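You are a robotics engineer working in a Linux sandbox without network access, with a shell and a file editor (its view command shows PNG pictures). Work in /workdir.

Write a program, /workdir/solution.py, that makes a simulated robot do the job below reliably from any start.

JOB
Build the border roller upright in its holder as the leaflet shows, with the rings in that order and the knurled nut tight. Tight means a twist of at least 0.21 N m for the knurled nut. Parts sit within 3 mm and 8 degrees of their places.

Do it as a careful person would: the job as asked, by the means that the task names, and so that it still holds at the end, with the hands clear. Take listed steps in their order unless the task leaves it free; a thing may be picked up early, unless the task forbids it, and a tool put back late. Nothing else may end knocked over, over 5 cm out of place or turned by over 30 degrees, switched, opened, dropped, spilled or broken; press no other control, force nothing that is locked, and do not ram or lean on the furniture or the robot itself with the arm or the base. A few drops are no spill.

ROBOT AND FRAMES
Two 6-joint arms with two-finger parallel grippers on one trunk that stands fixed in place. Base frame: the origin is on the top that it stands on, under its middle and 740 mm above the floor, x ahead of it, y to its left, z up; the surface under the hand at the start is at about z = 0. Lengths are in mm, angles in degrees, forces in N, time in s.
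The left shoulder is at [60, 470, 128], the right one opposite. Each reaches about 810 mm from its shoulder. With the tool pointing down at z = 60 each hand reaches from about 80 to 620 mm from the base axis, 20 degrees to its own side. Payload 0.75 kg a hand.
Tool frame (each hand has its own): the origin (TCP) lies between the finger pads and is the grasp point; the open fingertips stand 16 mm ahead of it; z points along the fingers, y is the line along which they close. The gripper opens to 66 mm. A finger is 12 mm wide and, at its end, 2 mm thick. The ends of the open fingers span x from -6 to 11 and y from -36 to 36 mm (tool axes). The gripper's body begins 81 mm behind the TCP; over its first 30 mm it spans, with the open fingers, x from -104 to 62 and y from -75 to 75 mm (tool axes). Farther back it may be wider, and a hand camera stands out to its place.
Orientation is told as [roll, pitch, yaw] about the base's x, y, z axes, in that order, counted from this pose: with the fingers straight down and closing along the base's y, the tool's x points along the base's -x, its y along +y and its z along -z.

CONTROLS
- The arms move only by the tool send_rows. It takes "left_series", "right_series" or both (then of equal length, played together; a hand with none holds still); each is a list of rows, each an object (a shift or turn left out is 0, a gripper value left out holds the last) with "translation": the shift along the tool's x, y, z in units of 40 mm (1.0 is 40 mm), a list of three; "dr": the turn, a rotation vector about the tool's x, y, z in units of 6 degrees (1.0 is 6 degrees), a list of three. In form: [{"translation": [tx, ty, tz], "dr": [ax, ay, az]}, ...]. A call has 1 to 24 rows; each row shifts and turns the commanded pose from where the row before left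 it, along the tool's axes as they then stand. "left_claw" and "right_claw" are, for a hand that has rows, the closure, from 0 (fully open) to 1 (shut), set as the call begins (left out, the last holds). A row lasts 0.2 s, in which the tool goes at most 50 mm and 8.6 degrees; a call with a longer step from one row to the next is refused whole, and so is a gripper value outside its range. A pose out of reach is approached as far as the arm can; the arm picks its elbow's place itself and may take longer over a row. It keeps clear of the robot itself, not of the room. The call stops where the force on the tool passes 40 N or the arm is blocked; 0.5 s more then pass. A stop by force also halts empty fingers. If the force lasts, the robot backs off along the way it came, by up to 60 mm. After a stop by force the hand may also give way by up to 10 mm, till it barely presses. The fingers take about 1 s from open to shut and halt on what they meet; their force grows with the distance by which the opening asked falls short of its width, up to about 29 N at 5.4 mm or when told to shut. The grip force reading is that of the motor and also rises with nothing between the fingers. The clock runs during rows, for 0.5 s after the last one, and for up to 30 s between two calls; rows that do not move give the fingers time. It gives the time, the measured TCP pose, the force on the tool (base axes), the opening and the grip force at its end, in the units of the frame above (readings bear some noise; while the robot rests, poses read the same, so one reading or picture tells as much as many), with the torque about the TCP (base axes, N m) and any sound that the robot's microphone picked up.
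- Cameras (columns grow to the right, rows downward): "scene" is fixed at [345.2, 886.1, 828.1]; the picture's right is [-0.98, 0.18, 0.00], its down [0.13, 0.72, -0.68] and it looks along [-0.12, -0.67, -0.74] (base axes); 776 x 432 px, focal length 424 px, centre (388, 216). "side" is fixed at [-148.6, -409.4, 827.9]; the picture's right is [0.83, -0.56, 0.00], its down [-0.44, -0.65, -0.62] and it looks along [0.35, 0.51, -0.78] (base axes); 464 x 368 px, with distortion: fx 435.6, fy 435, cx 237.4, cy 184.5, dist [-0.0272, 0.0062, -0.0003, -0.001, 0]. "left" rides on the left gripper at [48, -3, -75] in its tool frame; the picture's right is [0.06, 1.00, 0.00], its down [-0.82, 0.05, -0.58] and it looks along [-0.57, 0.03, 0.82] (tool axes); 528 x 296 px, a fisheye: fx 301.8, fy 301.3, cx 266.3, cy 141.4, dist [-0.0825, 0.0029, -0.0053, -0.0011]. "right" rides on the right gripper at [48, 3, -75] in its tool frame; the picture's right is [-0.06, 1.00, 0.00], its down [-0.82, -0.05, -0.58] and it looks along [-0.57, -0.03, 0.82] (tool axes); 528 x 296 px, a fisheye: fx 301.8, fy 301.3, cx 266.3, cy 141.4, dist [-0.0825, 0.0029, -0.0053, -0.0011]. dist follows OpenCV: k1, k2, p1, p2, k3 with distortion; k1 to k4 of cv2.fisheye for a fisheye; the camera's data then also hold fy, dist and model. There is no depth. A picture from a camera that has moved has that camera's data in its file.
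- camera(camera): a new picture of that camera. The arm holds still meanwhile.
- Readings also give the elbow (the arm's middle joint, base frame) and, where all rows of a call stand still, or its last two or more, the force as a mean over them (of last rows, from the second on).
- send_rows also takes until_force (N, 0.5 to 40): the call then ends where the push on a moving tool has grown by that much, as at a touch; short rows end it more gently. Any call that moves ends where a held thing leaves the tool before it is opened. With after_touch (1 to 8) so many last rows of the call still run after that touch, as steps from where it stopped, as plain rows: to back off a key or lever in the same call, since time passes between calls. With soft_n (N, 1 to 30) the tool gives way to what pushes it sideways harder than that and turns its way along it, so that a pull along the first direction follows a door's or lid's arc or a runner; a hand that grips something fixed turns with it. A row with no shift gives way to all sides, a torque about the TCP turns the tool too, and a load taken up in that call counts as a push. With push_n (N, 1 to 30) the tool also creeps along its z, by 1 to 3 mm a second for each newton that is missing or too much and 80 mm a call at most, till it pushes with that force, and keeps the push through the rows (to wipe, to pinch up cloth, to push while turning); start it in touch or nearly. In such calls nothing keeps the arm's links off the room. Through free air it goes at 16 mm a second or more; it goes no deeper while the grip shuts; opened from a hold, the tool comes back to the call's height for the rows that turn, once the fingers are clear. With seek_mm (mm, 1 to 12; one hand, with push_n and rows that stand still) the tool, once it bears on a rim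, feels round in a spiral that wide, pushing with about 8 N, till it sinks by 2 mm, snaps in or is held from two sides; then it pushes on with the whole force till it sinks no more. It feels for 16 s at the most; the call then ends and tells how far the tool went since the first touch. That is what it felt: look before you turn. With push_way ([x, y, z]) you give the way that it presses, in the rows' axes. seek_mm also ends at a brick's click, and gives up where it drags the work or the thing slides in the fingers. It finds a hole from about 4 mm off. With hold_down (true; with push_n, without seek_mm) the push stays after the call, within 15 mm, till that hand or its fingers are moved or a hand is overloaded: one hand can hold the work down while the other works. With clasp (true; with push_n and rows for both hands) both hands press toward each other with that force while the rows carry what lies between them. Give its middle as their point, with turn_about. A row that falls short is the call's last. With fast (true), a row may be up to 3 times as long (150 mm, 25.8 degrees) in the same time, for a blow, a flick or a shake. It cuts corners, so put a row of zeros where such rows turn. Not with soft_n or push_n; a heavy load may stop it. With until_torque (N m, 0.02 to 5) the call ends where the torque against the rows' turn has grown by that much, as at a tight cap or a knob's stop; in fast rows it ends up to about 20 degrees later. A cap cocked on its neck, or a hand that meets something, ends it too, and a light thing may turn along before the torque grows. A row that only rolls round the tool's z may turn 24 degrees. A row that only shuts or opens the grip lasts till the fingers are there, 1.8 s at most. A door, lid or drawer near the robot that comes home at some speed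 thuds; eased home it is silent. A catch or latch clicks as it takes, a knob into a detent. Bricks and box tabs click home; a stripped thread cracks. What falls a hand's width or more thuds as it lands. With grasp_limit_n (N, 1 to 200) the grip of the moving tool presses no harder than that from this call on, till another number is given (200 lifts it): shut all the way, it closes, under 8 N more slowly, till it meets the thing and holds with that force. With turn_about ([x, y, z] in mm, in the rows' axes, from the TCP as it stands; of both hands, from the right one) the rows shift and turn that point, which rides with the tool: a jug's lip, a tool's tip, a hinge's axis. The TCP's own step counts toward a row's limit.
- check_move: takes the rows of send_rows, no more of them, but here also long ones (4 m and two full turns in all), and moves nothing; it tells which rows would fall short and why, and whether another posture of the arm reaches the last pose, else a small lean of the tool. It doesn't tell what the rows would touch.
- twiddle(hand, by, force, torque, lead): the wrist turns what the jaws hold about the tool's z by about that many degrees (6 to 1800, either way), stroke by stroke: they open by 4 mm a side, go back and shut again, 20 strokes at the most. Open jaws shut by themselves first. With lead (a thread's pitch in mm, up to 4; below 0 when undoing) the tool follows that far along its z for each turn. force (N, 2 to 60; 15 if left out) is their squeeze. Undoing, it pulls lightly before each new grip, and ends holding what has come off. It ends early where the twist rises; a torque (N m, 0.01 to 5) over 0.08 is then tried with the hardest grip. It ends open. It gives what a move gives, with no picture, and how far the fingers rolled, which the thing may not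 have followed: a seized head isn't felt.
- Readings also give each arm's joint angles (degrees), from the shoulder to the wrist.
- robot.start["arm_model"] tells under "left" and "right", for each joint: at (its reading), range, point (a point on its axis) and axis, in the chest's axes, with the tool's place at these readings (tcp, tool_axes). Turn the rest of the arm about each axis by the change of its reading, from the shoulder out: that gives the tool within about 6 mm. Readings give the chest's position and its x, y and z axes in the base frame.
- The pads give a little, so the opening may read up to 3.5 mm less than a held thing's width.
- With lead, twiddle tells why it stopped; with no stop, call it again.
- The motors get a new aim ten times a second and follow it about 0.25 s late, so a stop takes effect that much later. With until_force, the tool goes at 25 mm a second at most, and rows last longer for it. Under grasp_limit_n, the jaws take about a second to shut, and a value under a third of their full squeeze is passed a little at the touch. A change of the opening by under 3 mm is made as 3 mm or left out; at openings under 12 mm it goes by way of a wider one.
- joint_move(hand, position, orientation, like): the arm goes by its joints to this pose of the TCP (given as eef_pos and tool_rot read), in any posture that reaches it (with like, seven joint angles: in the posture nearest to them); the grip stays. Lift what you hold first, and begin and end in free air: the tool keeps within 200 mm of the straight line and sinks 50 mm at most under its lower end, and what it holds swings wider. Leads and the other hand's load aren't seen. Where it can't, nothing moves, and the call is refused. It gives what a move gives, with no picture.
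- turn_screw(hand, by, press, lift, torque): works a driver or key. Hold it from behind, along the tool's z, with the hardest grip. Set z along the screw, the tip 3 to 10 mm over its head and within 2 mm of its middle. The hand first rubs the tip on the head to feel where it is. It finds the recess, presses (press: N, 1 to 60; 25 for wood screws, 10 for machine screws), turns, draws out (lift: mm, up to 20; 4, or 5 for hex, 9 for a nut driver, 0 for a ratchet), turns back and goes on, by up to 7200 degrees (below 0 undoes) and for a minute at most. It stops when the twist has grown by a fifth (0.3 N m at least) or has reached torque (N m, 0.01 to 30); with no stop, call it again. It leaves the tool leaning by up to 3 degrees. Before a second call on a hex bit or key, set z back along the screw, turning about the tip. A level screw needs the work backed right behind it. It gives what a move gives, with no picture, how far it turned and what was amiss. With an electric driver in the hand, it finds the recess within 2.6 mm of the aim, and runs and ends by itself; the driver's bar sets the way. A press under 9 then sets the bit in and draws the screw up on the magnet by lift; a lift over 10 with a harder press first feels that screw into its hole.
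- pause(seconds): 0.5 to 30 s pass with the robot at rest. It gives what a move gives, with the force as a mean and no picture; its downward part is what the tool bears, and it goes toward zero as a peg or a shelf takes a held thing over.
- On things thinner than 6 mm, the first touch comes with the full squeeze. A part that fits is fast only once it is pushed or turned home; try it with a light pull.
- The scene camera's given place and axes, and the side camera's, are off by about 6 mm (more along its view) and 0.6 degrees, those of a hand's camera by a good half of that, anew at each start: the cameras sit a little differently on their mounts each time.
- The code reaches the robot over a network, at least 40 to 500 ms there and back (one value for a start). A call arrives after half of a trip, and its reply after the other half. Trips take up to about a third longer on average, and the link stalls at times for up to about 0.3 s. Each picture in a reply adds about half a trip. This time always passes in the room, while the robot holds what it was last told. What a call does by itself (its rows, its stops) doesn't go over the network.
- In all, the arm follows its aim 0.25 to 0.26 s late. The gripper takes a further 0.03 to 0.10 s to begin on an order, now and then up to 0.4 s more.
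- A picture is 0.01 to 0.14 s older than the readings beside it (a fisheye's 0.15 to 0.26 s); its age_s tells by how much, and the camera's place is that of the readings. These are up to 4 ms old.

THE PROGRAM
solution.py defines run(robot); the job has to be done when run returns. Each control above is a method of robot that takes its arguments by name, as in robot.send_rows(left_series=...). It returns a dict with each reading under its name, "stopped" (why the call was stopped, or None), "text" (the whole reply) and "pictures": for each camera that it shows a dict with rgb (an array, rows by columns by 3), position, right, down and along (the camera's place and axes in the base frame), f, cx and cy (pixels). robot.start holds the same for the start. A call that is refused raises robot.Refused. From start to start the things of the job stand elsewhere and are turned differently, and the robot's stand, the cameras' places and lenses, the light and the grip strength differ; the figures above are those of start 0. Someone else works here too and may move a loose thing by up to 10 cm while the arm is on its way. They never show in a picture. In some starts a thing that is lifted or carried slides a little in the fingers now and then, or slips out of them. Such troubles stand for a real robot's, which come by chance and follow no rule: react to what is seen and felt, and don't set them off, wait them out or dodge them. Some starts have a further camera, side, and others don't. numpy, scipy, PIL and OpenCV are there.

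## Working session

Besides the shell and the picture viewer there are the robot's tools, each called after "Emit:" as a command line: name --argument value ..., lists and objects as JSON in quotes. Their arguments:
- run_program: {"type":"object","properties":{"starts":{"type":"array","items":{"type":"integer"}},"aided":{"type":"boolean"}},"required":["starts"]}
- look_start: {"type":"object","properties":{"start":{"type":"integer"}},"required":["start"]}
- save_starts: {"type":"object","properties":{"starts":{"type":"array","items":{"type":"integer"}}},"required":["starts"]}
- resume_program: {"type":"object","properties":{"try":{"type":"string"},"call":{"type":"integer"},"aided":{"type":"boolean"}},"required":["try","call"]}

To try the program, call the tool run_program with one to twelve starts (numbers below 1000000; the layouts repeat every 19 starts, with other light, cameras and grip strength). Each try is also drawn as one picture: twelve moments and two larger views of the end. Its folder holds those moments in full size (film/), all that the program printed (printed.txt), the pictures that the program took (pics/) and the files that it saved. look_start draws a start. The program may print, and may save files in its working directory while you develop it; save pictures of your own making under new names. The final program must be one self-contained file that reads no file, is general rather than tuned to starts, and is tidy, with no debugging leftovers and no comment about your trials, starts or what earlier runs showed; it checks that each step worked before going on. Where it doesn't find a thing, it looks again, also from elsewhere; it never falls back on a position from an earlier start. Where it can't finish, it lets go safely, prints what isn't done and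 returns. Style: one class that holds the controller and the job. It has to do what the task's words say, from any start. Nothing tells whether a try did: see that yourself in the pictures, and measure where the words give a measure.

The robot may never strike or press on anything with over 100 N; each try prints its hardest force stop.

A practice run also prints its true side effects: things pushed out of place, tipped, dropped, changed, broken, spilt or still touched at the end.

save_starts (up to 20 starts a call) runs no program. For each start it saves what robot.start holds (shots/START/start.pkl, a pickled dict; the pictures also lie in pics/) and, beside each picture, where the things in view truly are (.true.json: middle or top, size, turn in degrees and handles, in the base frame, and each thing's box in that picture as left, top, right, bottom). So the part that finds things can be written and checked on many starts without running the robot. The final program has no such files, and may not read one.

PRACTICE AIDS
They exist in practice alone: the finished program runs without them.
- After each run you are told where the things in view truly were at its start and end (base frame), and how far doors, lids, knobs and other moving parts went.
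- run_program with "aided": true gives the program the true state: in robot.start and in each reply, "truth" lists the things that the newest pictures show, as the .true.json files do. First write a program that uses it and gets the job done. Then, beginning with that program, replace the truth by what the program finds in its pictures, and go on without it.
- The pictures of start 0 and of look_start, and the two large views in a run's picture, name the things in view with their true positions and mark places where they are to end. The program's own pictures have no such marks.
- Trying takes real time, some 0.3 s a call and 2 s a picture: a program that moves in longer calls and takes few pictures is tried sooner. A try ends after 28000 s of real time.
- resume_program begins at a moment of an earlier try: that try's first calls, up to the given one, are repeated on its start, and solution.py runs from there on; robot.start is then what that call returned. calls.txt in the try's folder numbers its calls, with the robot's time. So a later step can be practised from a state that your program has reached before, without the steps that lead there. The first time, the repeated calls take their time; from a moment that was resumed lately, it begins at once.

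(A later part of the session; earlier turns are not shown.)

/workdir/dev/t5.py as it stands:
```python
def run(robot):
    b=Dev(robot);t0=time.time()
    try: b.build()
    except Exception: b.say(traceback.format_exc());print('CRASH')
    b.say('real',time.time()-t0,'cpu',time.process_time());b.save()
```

View /tmp/m.png

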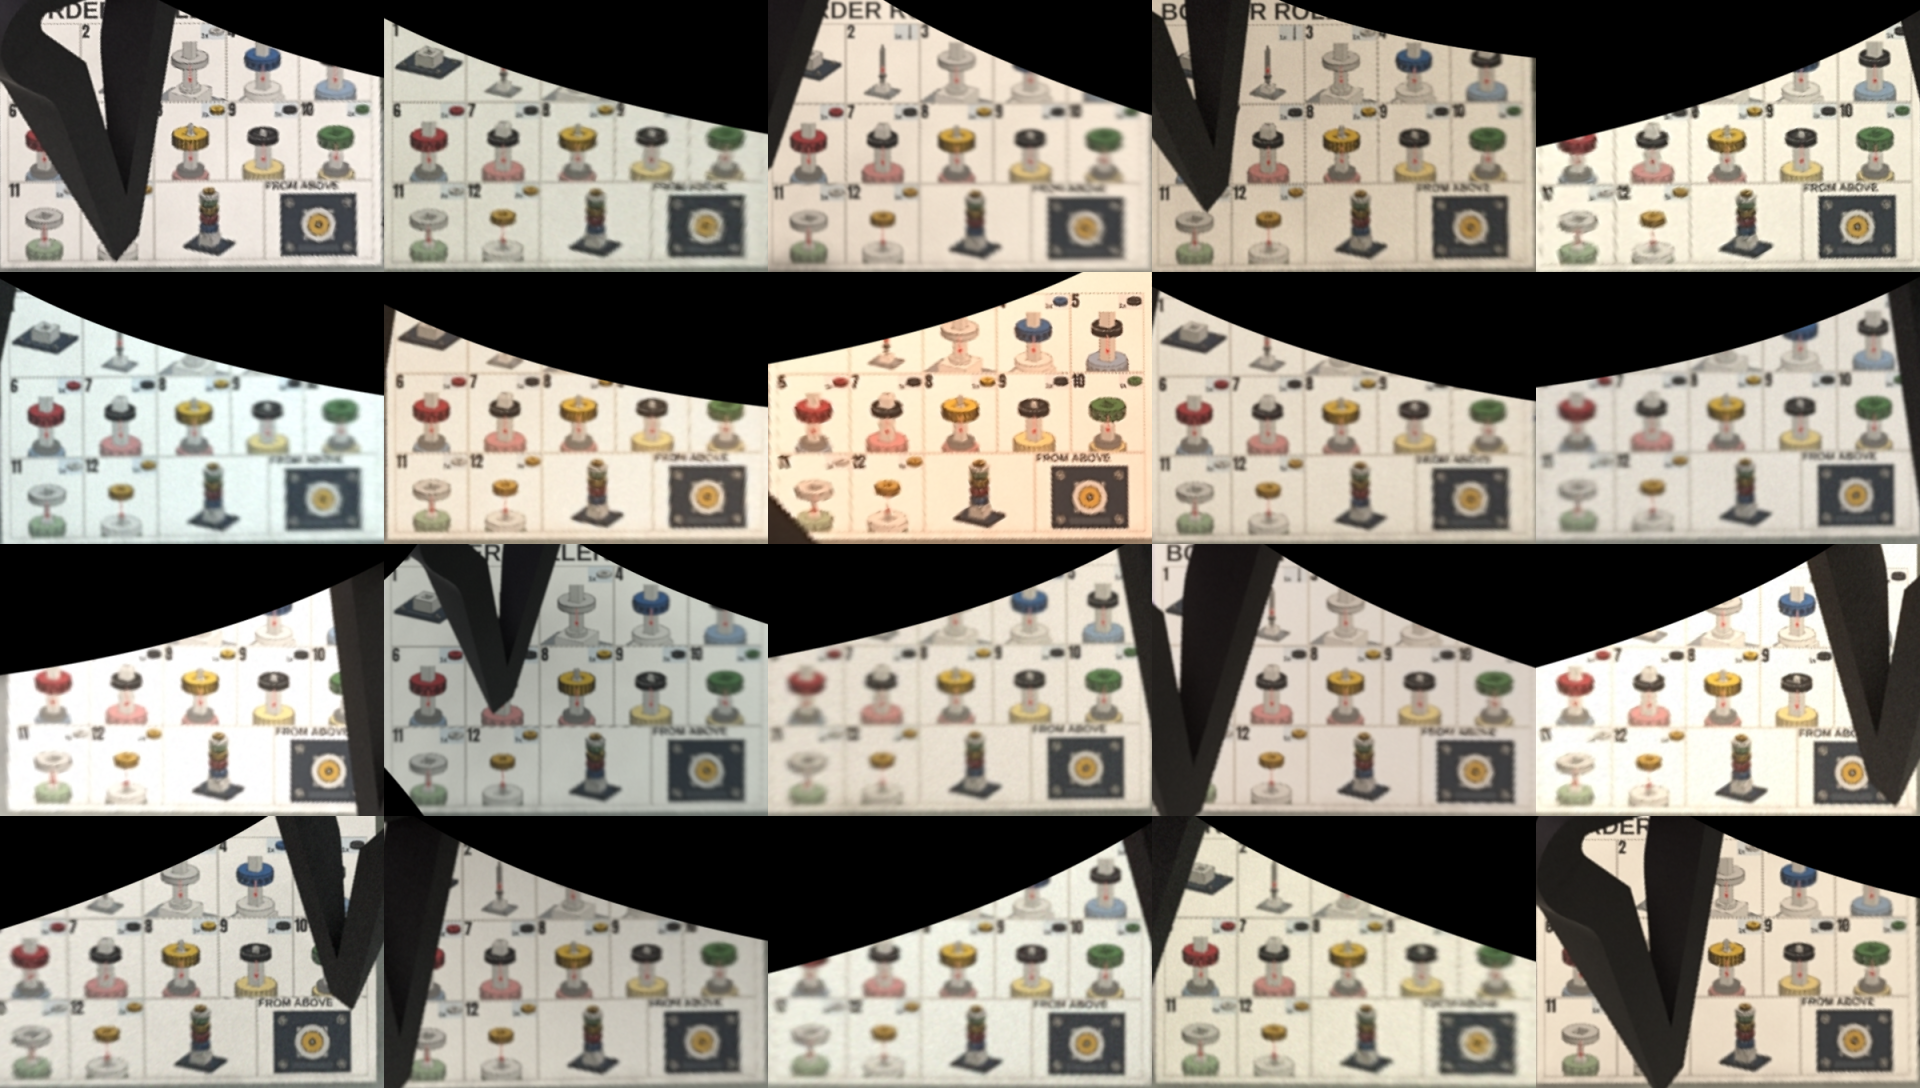

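```bash
cd /workdir/dev; sed -n '/def measure_held/,/return score/p' ../src/p6_hand.py; python3 build.py t5.py; python3 -m pyflakes core.py 2>&1 | head; ls ../runs | tail -4
```

```text
    def measure_held(self, arm):
        """Measures how the load sits in the fingers; gives how well the picture bears that out, 0 if it is gone."""
        view = self.look(arm)
        if not self.holds(arm):
            return 0.0
        thing = arm.held
        tcp, tool = self.pose(arm)
        place, axes = self.carried(arm)
        across = tool[:, 1]
        axis = unit(axes[:, 2] - across * (axes[:, 2] @ across))
        middle = place + thing.height / 2 * axes[:, 2]
        thing.place = middle - across * ((middle - tcp) @ across) - thing.height / 2 * axis
        thing.axes = np.stack([np.cross(across, axis), across, axis], 1)
        score = snap_near(thing, [view], IN_HAND, SLIDES_IN_HAND)
        if score > 0.6:
            if thing.name not in ("nut", "spindle"):
                read_hole(thing, [view])
            self.note_grip(arm, thing)
        if thing.name == "nut" and norm(place - self.rim()) < 20:
            self.locate_stud(view)
        return score
1822 lines
python3.13: No module named pyflakes
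027_start57
027_start58
027_start67
028_start7771
```

Emit:
run_program --starts '[59,60,61,62,63,64,65,66,68,69,70,71]'

```text
start 59: the program ran to its end; ended at 951 s after 603 calls; force stops 0; side effects: none; picture: runs/029_start59/film.png
truly, at the start (base frame, mm): spindle middle [169.0, 97.0, 79.0], turned -64.0 degrees; end disc middle [391.0, -291.0, 5.0], turned -13.0 degrees; dot ring middle [332.0, 457.0, 8.0], turned -93.0 degrees; spacer middle [153.0, -202.0, 5.0], turned -167.0 degrees; diamond ring middle [258.0, 1.0, 8.0], turned -9.0 degrees; spacer middle [399.0, 377.0, 5.0], turned 102.0 degrees; bar ring middle [424.0, -200.0, 8.0], turned -4.0 degrees; spacer middle [255.0, 376.0, 5.0], turned 118.0 degrees; cross ring middle [138.0, 360.0, 8.0], turned -19.0 degrees; end disc middle [257.0, -140.0, 5.0], turned 74.0 degrees; knurled nut middle [371.0, 49.0, 6.0], turned 110.0 degrees; leaflet middle [547.0, 112.0, 133.0], turned -79.0 degrees; spindle block middle [360.0, 250.0, 16.0], turned -90.0 degrees; striped fabric bolt middle [620.0, 600.0, 25.0], turned 2.0 degrees
truly, at the end (base frame, mm): spindle middle [280.0, 100.0, 89.0], turned -92.0 degrees; end disc middle [280.0, 100.0, 149.0], turned -94.0 degrees; dot ring middle [280.0, 100.0, 58.0], turned 177.0 degrees; spacer middle [280.0, 100.0, 123.0], turned 86.0 degrees; diamond ring middle [280.0, 100.0, 84.0], turned -3.0 degrees; spacer middle [280.0, 100.0, 71.0], turned 87.0 degrees; bar ring middle [280.0, 100.0, 110.0], turned -93.0 degrees; spacer middle [280.0, 100.0, 97.0], turned -3.0 degrees; cross ring middle [280.0, 100.0, 136.0], turned -93.0 degrees; end disc middle [280.0, 100.0, 45.0], turned 89.0 degrees; knurled nut middle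 [280.0, 100.0, 160.0], turned -68.0 degrees; spindle block middle [360.0, 250.0, 16.0], turned -90.0 degrees

start 60: the program ran to its end; ended at 1093 s after 667 calls; force stops 0; side effects: none; picture: runs/029_start60/film.png
truly, at the start (base frame, mm): spindle middle [115.0, 53.0, 79.0], turned -87.0 degrees; end disc middle [63.0, -194.0, 5.0], turned 115.0 degrees; dot ring middle [112.0, 304.0, 8.0], turned -133.0 degrees; spacer middle [94.0, 123.0, 5.0], turned 89.0 degrees; diamond ring middle [158.0, -80.0, 8.0], turned 161.0 degrees; spacer middle [319.0, 115.0, 5.0], turned -149.0 degrees; bar ring middle [284.0, -27.0, 8.0], turned 42.0 degrees; spacer middle [268.0, 453.0, 5.0], turned -89.0 degrees; cross ring middle [310.0, 372.0, 8.0], turned 22.0 degrees; end disc middle [319.0, -175.0, 5.0], turned -111.0 degrees; knurled nut middle [403.0, -315.0, 6.0], turned -158.0 degrees; spindle block middle [310.0, 250.0, 16.0], turned -90.0 degrees; leaflet middle [509.0, 159.0, 133.0], turned -90.0 degrees
truly, at the end (base frame, mm): spindle middle [230.0, 100.0, 89.0], turned -93.0 degrees; end disc middle [230.0, 100.0, 148.0], turned -5.0 degrees; dot ring middle [230.0, 100.0, 58.0], turned -95.0 degrees; spacer middle [230.0, 100.0, 97.0], turned 86.0 degrees; diamond ring middle [230.0, 100.0, 84.0], turned 176.0 degrees; spacer middle [230.0, 100.0, 71.0], turned 176.0 degrees; bar ring middle [230.0, 100.0, 109.0], turned 85.0 degrees; spacer middle [230.0, 100.0, 122.0], turned -95.0 degrees; cross ring middle [230.0, 100.0, 135.0], turned -5.0 degrees; end disc middle [230.0, 100.0, 45.0], turned -95.0 degrees; knurled nut middle [230.0, 100.0, 160.0], turned -26.0 degrees; spindle block middle [310.0, 250.0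, 16.0], turned -90.0 degrees; sealed dye bottle middle [588.0, -495.0, 55.0], turned -99.0 degrees

start 61: the program ran to its end; ended at 1163 s after 726 calls; force stops 0; side effects: none; picture: runs/029_start61/film.png
truly, at the start (base frame, mm): spindle middle [428.0, 307.0, 79.0], turned -70.0 degrees; end disc middle [139.0, -118.0, 5.0], turned -52.0 degrees; dot ring middle [121.0, 141.0, 8.0], turned -141.0 degrees; spacer middle [323.0, -374.0, 5.0], turned -78.0 degrees; diamond ring middle [358.0, -174.0, 8.0], turned 35.0 degrees; spacer middle [470.0, 237.0, 5.0], turned 69.0 degrees; bar ring middle [468.0, -392.0, 8.0], turned 74.0 degrees; spacer middle [210.0, 212.0, 5.0], turned 114.0 degrees; cross ring middle [210.0, 310.0, 8.0], turned -88.0 degrees; end disc middle [401.0, -263.0, 5.0], turned -76.0 degrees; knurled nut middle [547.0, -295.0, 6.0], turned 10.0 degrees; spindle block middle [410.0, 150.0, 16.0], turned -90.0 degrees; leaflet middle [610.0, -30.0, 133.0], turned -91.0 degrees
truly, at the end (base frame, mm): spindle middle [330.0, 0.0, 89.0], turned -93.0 degrees; end disc middle [330.0, 0.0, 148.0], turned -95.0 degrees; dot ring middle [330.0, 0.0, 58.0], turned -4.0 degrees; spacer middle [330.0, 0.0, 97.0], turned -95.0 degrees; diamond ring middle [330.0, 0.0, 84.0], turned 85.0 degrees; spacer middle [330.0, 0.0, 71.0], turned -4.0 degrees; bar ring middle [330.0, 0.0, 110.0], turned -5.0 degrees; spacer middle [330.0, 0.0, 123.0], turned 85.0 degrees; cross ring middle [330.0, 0.0, 135.0], turned 175.0 degrees; end disc middle [330.0, 0.0, 45.0], turned -4.0 degrees; knurled nut middle [330.0, 0.0, 160.0], turned -22.0 degrees

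start 62: the program ran to its end; ended at 1169 s after 706 calls; force stops 0; side effects: none; picture: runs/029_start62/film.png
truly, at the start (base frame, mm): spindle middle [310.0, 125.0, 79.0], turned 0.0 degrees; end disc middle [251.0, 207.0, 5.0], turned 157.0 degrees; dot ring middle [327.0, -50.0, 8.0], turned -59.0 degrees; spacer middle [403.0, -29.0, 5.0], turned -144.0 degrees; diamond ring middle [282.0, -369.0, 8.0], turned -27.0 degrees; spacer middle [221.0, 300.0, 5.0], turned -108.0 degrees; bar ring middle [416.0, -157.0, 8.0], turned 164.0 degrees; spacer middle [220.0, 374.0, 5.0], turned -46.0 degrees; cross ring middle [493.0, 404.0, 8.0], turned -21.0 degrees; end disc middle [263.0, -188.0, 5.0], turned -29.0 degrees; knurled nut middle [21.0, -187.0, 6.0], turned -163.0 degrees; spindle block middle [360.0, 200.0, 16.0], turned -90.0 degrees; leaflet middle [574.0, 36.0, 133.0], turned -94.0 degrees; sealed dye bottle middle [650.0, -350.0, 55.0], turned -93.0 degrees
truly, at the end (base frame, mm): spindle middle [280.0, 50.0, 89.0], turned 0.0 degrees; end disc middle [280.0, 50.0, 45.0], turned 91.0 degrees; dot ring middle [280.0, 50.0, 58.0], turned -90.0 degrees; spacer middle [280.0, 50.0, 96.0], turned 179.0 degrees; diamond ring middle [280.0, 50.0, 83.0], turned 89.0 degrees; spacer middle [280.0, 50.0, 71.0], turned -92.0 degrees; bar ring middle [280.0, 50.0, 109.0], turned -91.0 degrees; spacer middle [280.0, 50.0, 122.0], turned -93.0 degrees; cross ring middle [280.0, 50.0, 135.0], turned -90.0 degrees; end disc middle [280.0, 50.0, 148.0], turned -92.0 degrees; knurled nut middle [280.0, 50.0, 159.0], turned 68.0 degrees; spindle block middle [360.0, 200.0, 16.0], turned -90.0 degrees

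start 63: the program ran to its end; ended at 1141 s after 723 calls; force stops 0; side effects: none; picture: runs/029_start63/film.png
truly, at the start (base frame, mm): spindle middle [305.0, -158.0, 17.0], turned -90.0 degrees; end disc middle [124.0, 81.0, 5.0], turned 162.0 degrees; dot ring middle [263.0, 328.0, 8.0], turned -100.0 degrees; spacer middle [304.0, -162.0, 5.0], turned 92.0 degrees; diamond ring middle [259.0, -230.0, 8.0], turned -119.0 degrees; spacer middle [424.0, -94.0, 5.0], turned 3.0 degrees; bar ring middle [396.0, -165.0, 8.0], turned -7.0 degrees; spacer middle [267.0, 184.0, 5.0], turned 27.0 degrees; cross ring middle [444.0, 13.0, 8.0], turned 54.0 degrees; end disc middle [393.0, -249.0, 5.0], turned -91.0 degrees; knurled nut middle [471.0, -314.0, 6.0], turned 82.0 degrees; spindle block middle [410.0, 150.0, 16.0], turned -90.0 degrees; leaflet middle [631.0, 32.0, 133.0], turned -101.0 degrees; sealed dye bottle middle [700.0, -400.0, 55.0], turned -93.0 degrees; sealed dye bottle middle [688.0, -465.0, 55.0], turned -92.0 degrees
truly, at the end (base frame, mm): spindle middle [330.0, 0.0, 89.0], turned 90.0 degrees; end disc middle [330.0, 0.0, 148.0], turned 178.0 degrees; dot ring middle [330.0, 0.0, 58.0], turned 0.0 degrees; spacer middle [330.0, 0.0, 122.0], turned 88.0 degrees; diamond ring middle [330.0, 0.0, 84.0], turned -1.0 degrees; spacer middle [330.0, 0.0, 71.0], turned -1.0 degrees; bar ring middle [330.0, 0.0, 110.0], turned 89.0 degrees; spacer middle [330.0, 0.0, 97.0], turned -1.0 degrees; cross ring middle [330.0, 0.0, 135.0], turned -2.0 degrees; end disc middle [330.0, 0.0, 45.0], turned -91.0 degrees; knurled nut middle [330.0, 0.0, 160.0], turned 117.0 degrees

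start 64: the program ran to its end; ended at 929 s after 595 calls; force stops 0; side effects: none; picture: runs/029_start64/film.png
truly, at the start (base frame, mm): spindle middle [225.0, 161.0, 79.0], turned -116.0 degrees; end disc middle [331.0, -168.0, 5.0], turned -66.0 degrees; dot ring middle [121.0, 246.0, 8.0], turned 132.0 degrees; spacer middle [170.0, -195.0, 5.0], turned -85.0 degrees; diamond ring middle [187.0, -299.0, 8.0], turned -24.0 degrees; spacer middle [184.0, 19.0, 5.0], turned -140.0 degrees; bar ring middle [396.0, 97.0, 8.0], turned -147.0 degrees; spacer middle [273.0, 409.0, 5.0], turned -105.0 degrees; cross ring middle [209.0, 271.0, 8.0], turned -103.0 degrees; end disc middle [81.0, -88.0, 5.0], turned 43.0 degrees; knurled nut middle [402.0, -318.0, 6.0], turned 110.0 degrees; spindle block middle [360.0, 200.0, 16.0], turned -90.0 degrees; leaflet middle [567.0, -29.0, 133.0], turned -88.0 degrees
truly, at the end (base frame, mm): spindle middle [280.0, 50.0, 89.0], turned -93.0 degrees; end disc middle [280.0, 50.0, 149.0], turned 176.0 degrees; dot ring middle [280.0, 50.0, 58.0], turned 86.0 degrees; spacer middle [280.0, 50.0, 123.0], turned -93.0 degrees; diamond ring middle [280.0, 50.0, 84.0], turned 176.0 degrees; spacer middle [280.0, 50.0, 71.0], turned -95.0 degrees; bar ring middle [280.0, 50.0, 110.0], turned 176.0 degrees; spacer middle [280.0, 50.0, 97.0], turned -94.0 degrees; cross ring middle [280.0, 50.0, 136.0], turned 176.0 degrees; end disc middle [280.0, 50.0, 45.0], turned 86.0 degrees; knurled nut middle [280.0, 50.0, 160.0], turned -29.0 degrees; spindle block middle [360.0, 200.0, 16.0], turned -90.0 degrees

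start 65: the program ran to its end; ended at 1381 s after 718 calls; force stops 0; side effects: none; picture: runs/029_start65/film.png
truly, at the start (base frame, mm): spindle middle [259.0, -33.0, 79.0], turned -27.0 degrees; end disc middle [220.0, -106.0, 5.0], turned -131.0 degrees; dot ring middle [239.0, 272.0, 8.0], turned 93.0 degrees; spacer middle [270.0, 98.0, 5.0], turned -43.0 degrees; diamond ring middle [189.0, -324.0, 8.0], turned 15.0 degrees; spacer middle [156.0, 37.0, 5.0], turned 139.0 degrees; bar ring middle [416.0, 8.0, 8.0], turned 44.0 degrees; spacer middle [540.0, 347.0, 5.0], turned -156.0 degrees; cross ring middle [350.0, 380.0, 8.0], turned -53.0 degrees; end disc middle [286.0, -210.0, 5.0], turned -102.0 degrees; knurled nut middle [404.0, -205.0, 6.0], turned -158.0 degrees; spindle block middle [410.0, 150.0, 16.0], turned -90.0 degrees; leaflet middle [622.0, 7.0, 133.0], turned -97.0 degrees
truly, at the end (base frame, mm): spindle middle [330.0, 0.0, 89.0], turned 0.0 degrees; end disc middle [330.0, 0.0, 44.0], turned -1.0 degrees; dot ring middle [330.0, 0.0, 57.0], turned 91.0 degrees; spacer middle [330.0, 1.0, 96.0], turned -89.0 degrees; diamond ring middle [330.0, 0.0, 83.0], turned -89.0 degrees; spacer middle [330.0, 0.0, 70.0], turned 0.0 degrees; bar ring middle [330.0, 0.0, 109.0], turned 91.0 degrees; spacer middle [330.0, 1.0, 122.0], turned 91.0 degrees; cross ring middle [330.0, 1.0, 135.0], turned 91.0 degrees; end disc middle [330.0, 1.0, 148.0], turned 90.0 degrees; knurled nut middle [330.0, 0.0, 159.0], turned 136.0 degrees

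start 66: the program ran to its end; ended at 1092 s after 666 calls; force stops 0; side effects: none; picture: runs/029_start66/film.png
truly, at the start (base frame, mm): spindle middle [419.0, -14.0, 79.0], turned -120.0 degrees; end disc middle [315.0, -434.0, 5.0], turned 23.0 degrees; dot ring middle [421.0, 325.0, 8.0], turned -134.0 degrees; spacer middle [446.0, -278.0, 5.0], turned 94.0 degrees; diamond ring middle [377.0, -221.0, 8.0], turned -110.0 degrees; spacer middle [288.0, 396.0, 5.0], turned -31.0 degrees; bar ring middle [228.0, -13.0, 8.0], turned 72.0 degrees; spacer middle [296.0, 176.0, 5.0], turned -133.0 degrees; cross ring middle [142.0, 47.0, 8.0], turned 35.0 degrees; end disc middle [392.0, -106.0, 5.0], turned 37.0 degrees; knurled nut middle [474.0, -217.0, 6.0], turned -17.0 degrees; spindle block middle [410.0, 150.0, 16.0], turned -90.0 degrees; leaflet middle [629.0, -66.0, 133.0], turned -86.0 degrees
truly, at the end (base frame, mm): spindle middle [330.0, 0.0, 89.0], turned -92.0 degrees; end disc middle [330.0, 0.0, 45.0], turned 177.0 degrees; dot ring middle [330.0, 0.0, 58.0], turned 89.0 degrees; spacer middle [330.0, 0.0, 123.0], turned 175.0 degrees; diamond ring middle [330.0, 0.0, 84.0], turned 177.0 degrees; spacer middle [330.0, 0.0, 97.0], turned -3.0 degrees; bar ring middle [330.0, 0.0, 110.0], turned -3.0 degrees; spacer middle [330.0, 0.0, 71.0], turned -93.0 degrees; cross ring middle [330.0, 0.0, 136.0], turned -5.0 degrees; end disc middle [330.0, 0.0, 148.0], turned -4.0 degrees; knurled nut middle [330.0, 0.0, 160.0], turned -30.0 degrees

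start 68: the program ran to its end; ended at 1575 s after 903 calls; force stops 0; side effects: none; picture: runs/029_start68/film.png
truly, at the start (base frame, mm): spindle middle [218.0, 251.0, 79.0], turned -52.0 degrees; end disc middle [269.0, 78.0, 5.0], turned 80.0 degrees; dot ring middle [297.0, 202.0, 8.0], turned 148.0 degrees; spacer middle [281.0, 1.0, 5.0], turned -88.0 degrees; diamond ring middle [190.0, -89.0, 8.0], turned 100.0 degrees; spacer middle [109.0, 195.0, 5.0], turned 176.0 degrees; bar ring middle [324.0, -214.0, 8.0], turned -11.0 degrees; spacer middle [233.0, 400.0, 5.0], turned 169.0 degrees; cross ring middle [62.0, 111.0, 8.0], turned 158.0 degrees; end disc middle [126.0, 18.0, 5.0], turned -160.0 degrees; knurled nut middle [198.0, -218.0, 6.0], turned 174.0 degrees; leaflet middle [480.0, 105.0, 133.0], turned -90.0 degrees; spindle block middle [260.0, 300.0, 16.0], turned -90.0 degrees; sealed dye bottle middle [550.0, -250.0, 55.0], turned -93.0 degrees; sealed dye bottle middle [538.0, -315.0, 55.0], turned -92.0 degrees
truly, at the end (base frame, mm): spindle middle [180.0, 150.0, 89.0], turned -93.0 degrees; end disc middle [180.0, 150.0, 148.0], turned 84.0 degrees; dot ring middle [180.0, 150.0, 58.0], turned 86.0 degrees; spacer middle [180.0, 150.0, 71.0], turned -94.0 degrees; diamond ring middle [180.0, 150.0, 84.0], turned 87.0 degrees; spacer middle [180.0, 150.0, 97.0], turned 177.0 degrees; bar ring middle [180.0, 150.0, 110.0], turned 176.0 degrees; spacer middle [180.0, 150.0, 122.0], turned 176.0 degrees; cross ring middle [180.0, 150.0, 135.0], turned 176.0 degrees; end disc middle [180.0, 150.0, 45.0], turned 176.0 degrees; knurled nut middle [180.0, 150.0, 160.0], turned -107.0 degrees; spindle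 block middle [260.0, 300.0, 16.0], turned -90.0 degrees; sealed dye bottle middle [538.0, -445.0, 55.0], turned -99.0 degrees; sealed dye bottle middle [550.0, -380.0, 55.0], turned -84.0 degrees; sealed dye bottle middle [538.0, -315.0, 55.0], turned -92.0 degrees; striped fabric bolt middle [520.0, 650.0, 25.0], turned 2.0 degrees

start 69: the program ran to its end; ended at 1235 s after 795 calls; force stops 0; side effects: none; picture: runs/029_start69/film.png
truly, at the start (base frame, mm): spindle middle [132.0, 182.0, 79.0], turned 32.0 degrees; end disc middle [107.0, -285.0, 5.0], turned -111.0 degrees; dot ring middle [304.0, 61.0, 8.0], turned 80.0 degrees; spacer middle [247.0, -394.0, 5.0], turned 78.0 degrees; diamond ring middle [268.0, -205.0, 8.0], turned 72.0 degrees; spacer middle [434.0, -62.0, 5.0], turned -120.0 degrees; bar ring middle [555.0, -345.0, 8.0], turned -16.0 degrees; spacer middle [110.0, -56.0, 5.0], turned -61.0 degrees; cross ring middle [305.0, 292.0, 8.0], turned -29.0 degrees; end disc middle [232.0, -74.0, 5.0], turned -28.0 degrees; knurled nut middle [339.0, -177.0, 6.0], turned -93.0 degrees; spindle block middle [410.0, 50.0, 16.0], turned -90.0 degrees; leaflet middle [583.0, -40.0, 133.0], turned -88.0 degrees
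truly, at the end (base frame, mm): spindle middle [330.0, -100.0, 89.0], turned 90.0 degrees; end disc middle [330.0, -100.0, 148.0], turned 177.0 degrees; dot ring middle [330.0, -100.0, 58.0], turned 89.0 degrees; spacer middle [330.0, -100.0, 122.0], turned 178.0 degrees; diamond ring middle [330.0, -100.0, 83.0], turned -1.0 degrees; spacer middle [330.0, -100.0, 71.0], turned -91.0 degrees; bar ring middle [330.0, -100.0, 109.0], turned -2.0 degrees; spacer middle [330.0, -100.0, 96.0], turned -92.0 degrees; cross ring middle [330.0, -100.0, 135.0], turned -92.0 degrees; end disc middle [330.0, -100.0, 45.0], turned -90.0 degrees; knurled nut middle [330.0, -100.0, 159.0], turned 36.0 degrees

start 70: the program ran to its end; ended at 994 s after 641 calls; force stops 0; side effects: none; picture: runs/029_start70/film.png
truly, at the start (base frame, mm): spindle middle [261.0, 235.0, 79.0], turned -137.0 degrees; end disc middle [267.0, -29.0, 5.0], turned 19.0 degrees; dot ring middle [212.0, 356.0, 8.0], turned 178.0 degrees; spacer middle [164.0, 5.0, 5.0], turned -69.0 degrees; diamond ring middle [498.0, -138.0, 8.0], turned -27.0 degrees; spacer middle [485.0, 356.0, 5.0], turned 115.0 degrees; bar ring middle [104.0, -194.0, 8.0], turned -37.0 degrees; spacer middle [359.0, 533.0, 5.0], turned -73.0 degrees; cross ring middle [401.0, 118.0, 8.0], turned 31.0 degrees; end disc middle [330.0, -110.0, 5.0], turned -83.0 degrees; knurled nut middle [359.0, -217.0, 6.0], turned 1.0 degrees; spindle block middle [410.0, 250.0, 16.0], turned -90.0 degrees; leaflet middle [639.0, 130.0, 133.0], turned -88.0 degrees
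truly, at the end (base frame, mm): spindle middle [330.0, 100.0, 89.0], turned 177.0 degrees; end disc middle [330.0, 100.0, 45.0], turned -4.0 degrees; dot ring middle [330.0, 100.0, 58.0], turned 86.0 degrees; spacer middle [330.0, 100.0, 71.0], turned -94.0 degrees; diamond ring middle [330.0, 100.0, 83.0], turned -94.0 degrees; spacer middle [330.0, 100.0, 122.0], turned 86.0 degrees; bar ring middle [330.0, 100.0, 109.0], turned 176.0 degrees; spacer middle [330.0, 100.0, 96.0], turned 176.0 degrees; cross ring middle [330.0, 100.0, 135.0], turned 86.0 degrees; end disc middle [330.0, 100.0, 148.0], turned -94.0 degrees; knurled nut middle [330.0, 100.0, 159.0], turned 76.0 degrees; spindle block middle [410.0, 250.0, 16.0], turned -90.0 degrees

start 71: the program ran to its end; ended at 1227 s after 630 calls; force stops 0; side effects: none; picture: runs/029_start71/film.png
truly, at the start (base frame, mm): spindle middle [116.0, 115.0, 79.0], turned -113.0 degrees; end disc middle [247.0, -185.0, 5.0], turned 89.0 degrees; dot ring middle [460.0, 235.0, 8.0], turned 159.0 degrees; spacer middle [441.0, -435.0, 5.0], turned -17.0 degrees; diamond ring middle [252.0, -363.0, 8.0], turned 71.0 degrees; spacer middle [156.0, 271.0, 5.0], turned 139.0 degrees; bar ring middle [333.0, -264.0, 8.0], turned 85.0 degrees; spacer middle [370.0, 273.0, 5.0], turned 164.0 degrees; cross ring middle [177.0, -92.0, 8.0], turned -125.0 degrees; end disc middle [42.0, -243.0, 5.0], turned -100.0 degrees; knurled nut middle [347.0, -366.0, 6.0], turned 113.0 degrees; spindle block middle [360.0, 100.0, 16.0], turned -90.0 degrees; leaflet middle [575.0, -131.0, 133.0], turned -94.0 degrees
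truly, at the end (base frame, mm): spindle middle [280.0, -50.0, 89.0], turned 178.0 degrees; end disc middle [280.0, -50.0, 45.0], turned 87.0 degrees; dot ring middle [280.0, -50.0, 58.0], turned 175.0 degrees; spacer middle [280.0, -50.0, 71.0], turned 85.0 degrees; diamond ring middle [280.0, -50.0, 84.0], turned 176.0 degrees; spacer middle [280.0, -50.0, 123.0], turned -4.0 degrees; bar ring middle [280.0, -50.0, 110.0], turned 86.0 degrees; spacer middle [280.0, -50.0, 97.0], turned 176.0 degrees; cross ring middle [280.0, -50.0, 136.0], turned 176.0 degrees; end disc middle [280.0, -50.0, 148.0], turned 177.0 degrees; knurled nut middle [280.0, -50.0, 160.0], turned -47.0 degrees
```

```bash
cd /workdir; for d in runs/029_start*; do echo "== $d"; grep -E "tighten|FAILED|False|!!|search|empty_hand|Trace" $d/notes.txt | head -12; done
```

```text
== runs/029_start59
[478|83]    stroke (0.06,False)
[491|83]    stroke (0.03,False)
[504|83]    stroke (0.01,False)
[517|83]    stroke (0.00,False)
[533|83]    stroke (0.04,False)
[547|83]    stroke (0.03,False)
[560|83]    stroke (0.02,False)
[595|83]    stroke (0.30,False)
[595|83]   tighten (7,0.30)
== runs/029_start60
[205|48]   confirm False 0.03 [-2.3  4.3  0. ] 
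[218|52]   search [113.5 302.2   0. ] (yellow ring,end disc,red ring,spacer,spacer,spacer,green ring,nut,blue ring)
[218|52]  pick False
[531|96]    stroke (0.02,False)
[545|96]    stroke (0.03,False)
[558|96]    stroke (0.06,False)
[572|96]    stroke (0.05,False)
[585|96]    stroke (0.02,False)
[598|96]    stroke (0.03,False)
[611|96]    stroke (0.06,False)
[659|96]    stroke (0.30,False)
[659|96]   tighten (7,0.30)
== runs/029_start61
[288|60]   search [ 356.1 -175.3    0. ] (end disc,yellow ring,spacer,spacer,green ring,nut,red ring)
[288|60]  pick False
[446|81]   !! send_rows stopped in row 7 (right hand): the held thing left the tool; the commanded pose is now the measured one stopped in row 7 (right hand): the held thing left the tool; the commanded pose is now the measured one
[448|82]   measure_held False 0.00 0.00
[448|82]  pick False
[463|86]   search [ 140.1 -111.2   41. ] (nut,end disc)
[463|86]  empty_hand None
[536|94]    stroke (0.03,False)
[551|94]    stroke (0.10,False)
[570|94]    stroke (0.04,False)
[590|94]    stroke (0.03,False)
[606|94]    stroke (0.05,False)
== runs/029_start62
[497|85]    stroke (0.06,False)
[514|85]    stroke (0.01,False)
[526|85]    stroke (0.03,False)
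[540|85]    stroke (0.00,False)
[553|85]    stroke (0.04,False)
[570|85]    stroke (0.02,False)
[587|85]    stroke (0.10,False)
[698|85]   tighten (7,0.27)
== runs/029_start63
[356|71]  search [430. 110.   0.] (end disc,green ring,nut)
[369|75]  search [ 430. -110.    0.] (end disc,green ring,nut,spacer)
[504|91]    stroke (0.02,False)
[517|91]    stroke (0.08,False)
[530|91]    stroke (0.05,False)
[544|91]    stroke (0.04,False)
[576|91]    stroke (0.03,False)
[593|91]    stroke (0.02,False)
[606|91]    stroke (0.04,False)
[715|91]     !! send_rows stopped in row 2 (right hand): the held thing left the tool; the commanded pose is now the measured one stopped in row 2 (right hand): the held thing left the tool; the commanded pose is now the measured one
[715|91]   tighten (7,0.28)
== runs/029_start64
[481|85]    stroke (0.01,False)
[494|85]    stroke (0.04,False)
[508|85]    stroke (0.03,False)
[522|85]    stroke (0.01,False)
[535|85]    stroke (0.01,False)
[547|85]    stroke (0.02,False)
[562|85]    stroke (0.04,False)
[587|85]    stroke (0.29,False)
[587|85]   tighten (7,0.29)
== runs/029_start65
[376|70]     !! send_rows stopped in row 7 (left hand): the held thing left the tool; the commanded pose is now the measured one heard: thud / stopped in row 7 (left hand): the held thing left the tool; the commanded pose is now the measured one
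[377|70]    travel FAILED left [ 58.2  37.4  37.5   2.5 105.9  10.9] [ 53.8  47.6  22.3  15.  110.6  90.6]
[379|70]   hover False [ 53.8  47.1  22.9  15.1 110.3  90.5]
[421|82]    search [333.9   2.2 174.2] (end disc,nut,green ring,spacer)
[421|82]   check_stack False
[421|82]  thread False
[563|98]    stroke (0.05,False)
[576|98]    stroke (0.04,False)
[589|98]    stroke (0.02,False)
[602|98]    stroke (0.04,False)
[619|98]    stroke (0.02,False)
[635|98]    stroke (0.06,False)
== runs/029_start66
[494|83]    stroke (0.04,False)
[509|83]    stroke (0.03,False)
[525|83]    stroke (0.03,False)
[539|83]    stroke (0.01,False)
[565|83]    stroke (0.06,False)
[578|83]    stroke (0.03,False)
[613|83]    stroke (0.06,False)
[658|83]    stroke (0.34,False)
[658|83]   tighten (7,0.34)
== runs/029_start68
[337|66]   ease_in FAILED
[470|83]   !! send_rows stopped in row 7 (left hand): the held thing left the tool; the commanded pose is now the measured one stopped in row 7 (left hand): the held thing left the tool; the commanded pose is now the measured one
[472|84]   measure_held False 0.00 0.00
[472|84]  pick False
[489|88]   search [189.5  -8.9  40.2] (nut)
[489|88]  empty_hand None
[501|89]   !! send_rows stopped in row 7 (left hand): the held thing left the tool; the commanded pose is now the measured one stopped in row 7 (left hand): the held thing left the tool; the commanded pose is now the measured one
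[503|90]   measure_held False 0.00 0.00
[503|90]  pick False
[521|94]   search [189.7  -3.2  34.6] (nut)
[521|94]  empty_hand None
[532|95]   !! send_rows stopped in row 7 (left hand): the held thing left the tool; the commanded pose is now the measured one stopped in row 7 (left hand): the held thing left the tool; the commanded pose is now the measured one
== runs/029_start69
[308|64]   confirm False 0.00 [ 3.4 -2.4  0. ] 
[322|68]   search [ 563.2 -339.4    0. ] (end disc,nut,spacer,green ring,yellow ring)
[322|68]  pick False
[404|79]   ease_in FAILED
[512|91]    stroke (0.03,False)
[525|91]    stroke (0.03,False)
[538|91]    stroke (0.06,False)
[553|91]    stroke (0.01,False)
[567|91]    stroke (0.01,False)
[581|91]    stroke (0.06,False)
[594|91]    stroke (0.03,False)
[689|91]     !! send_rows stopped in row 2 (right hand): the held thing left the tool; the commanded pose is now the measured one stopped in row 2 (right hand): the held thing left the tool; the commanded pose is now the measured one
== runs/029_start70
[503|85]    stroke (0.02,False)
[517|85]    stroke (0.03,False)
[532|85]    stroke (0.03,False)
[544|85]    stroke (0.05,False)
[558|85]    stroke (0.03,False)
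[571|85]    stroke (0.06,False)
[585|85]    stroke (0.03,False)
[633|85]    stroke (0.41,False)
[633|85]   tighten (7,0.41)
== runs/029_start71
[225|52]   search [460.5 230.2   0. ] (yellow ring,red ring,end disc,nut,spacer,spacer,green ring,spacer,blue ring)
[225|52]  pick False
[510|88]    stroke (0.03,False)
[523|88]    stroke (0.03,False)
[540|88]    stroke (0.05,False)
[553|88]    stroke (0.03,False)
[566|88]    stroke (0.03,False)
[579|88]    stroke (0.04,False)
[592|88]    stroke (0.07,False)
[622|88]    stroke (0.30,False)
[622|88]   tighten (7,0.30)
```

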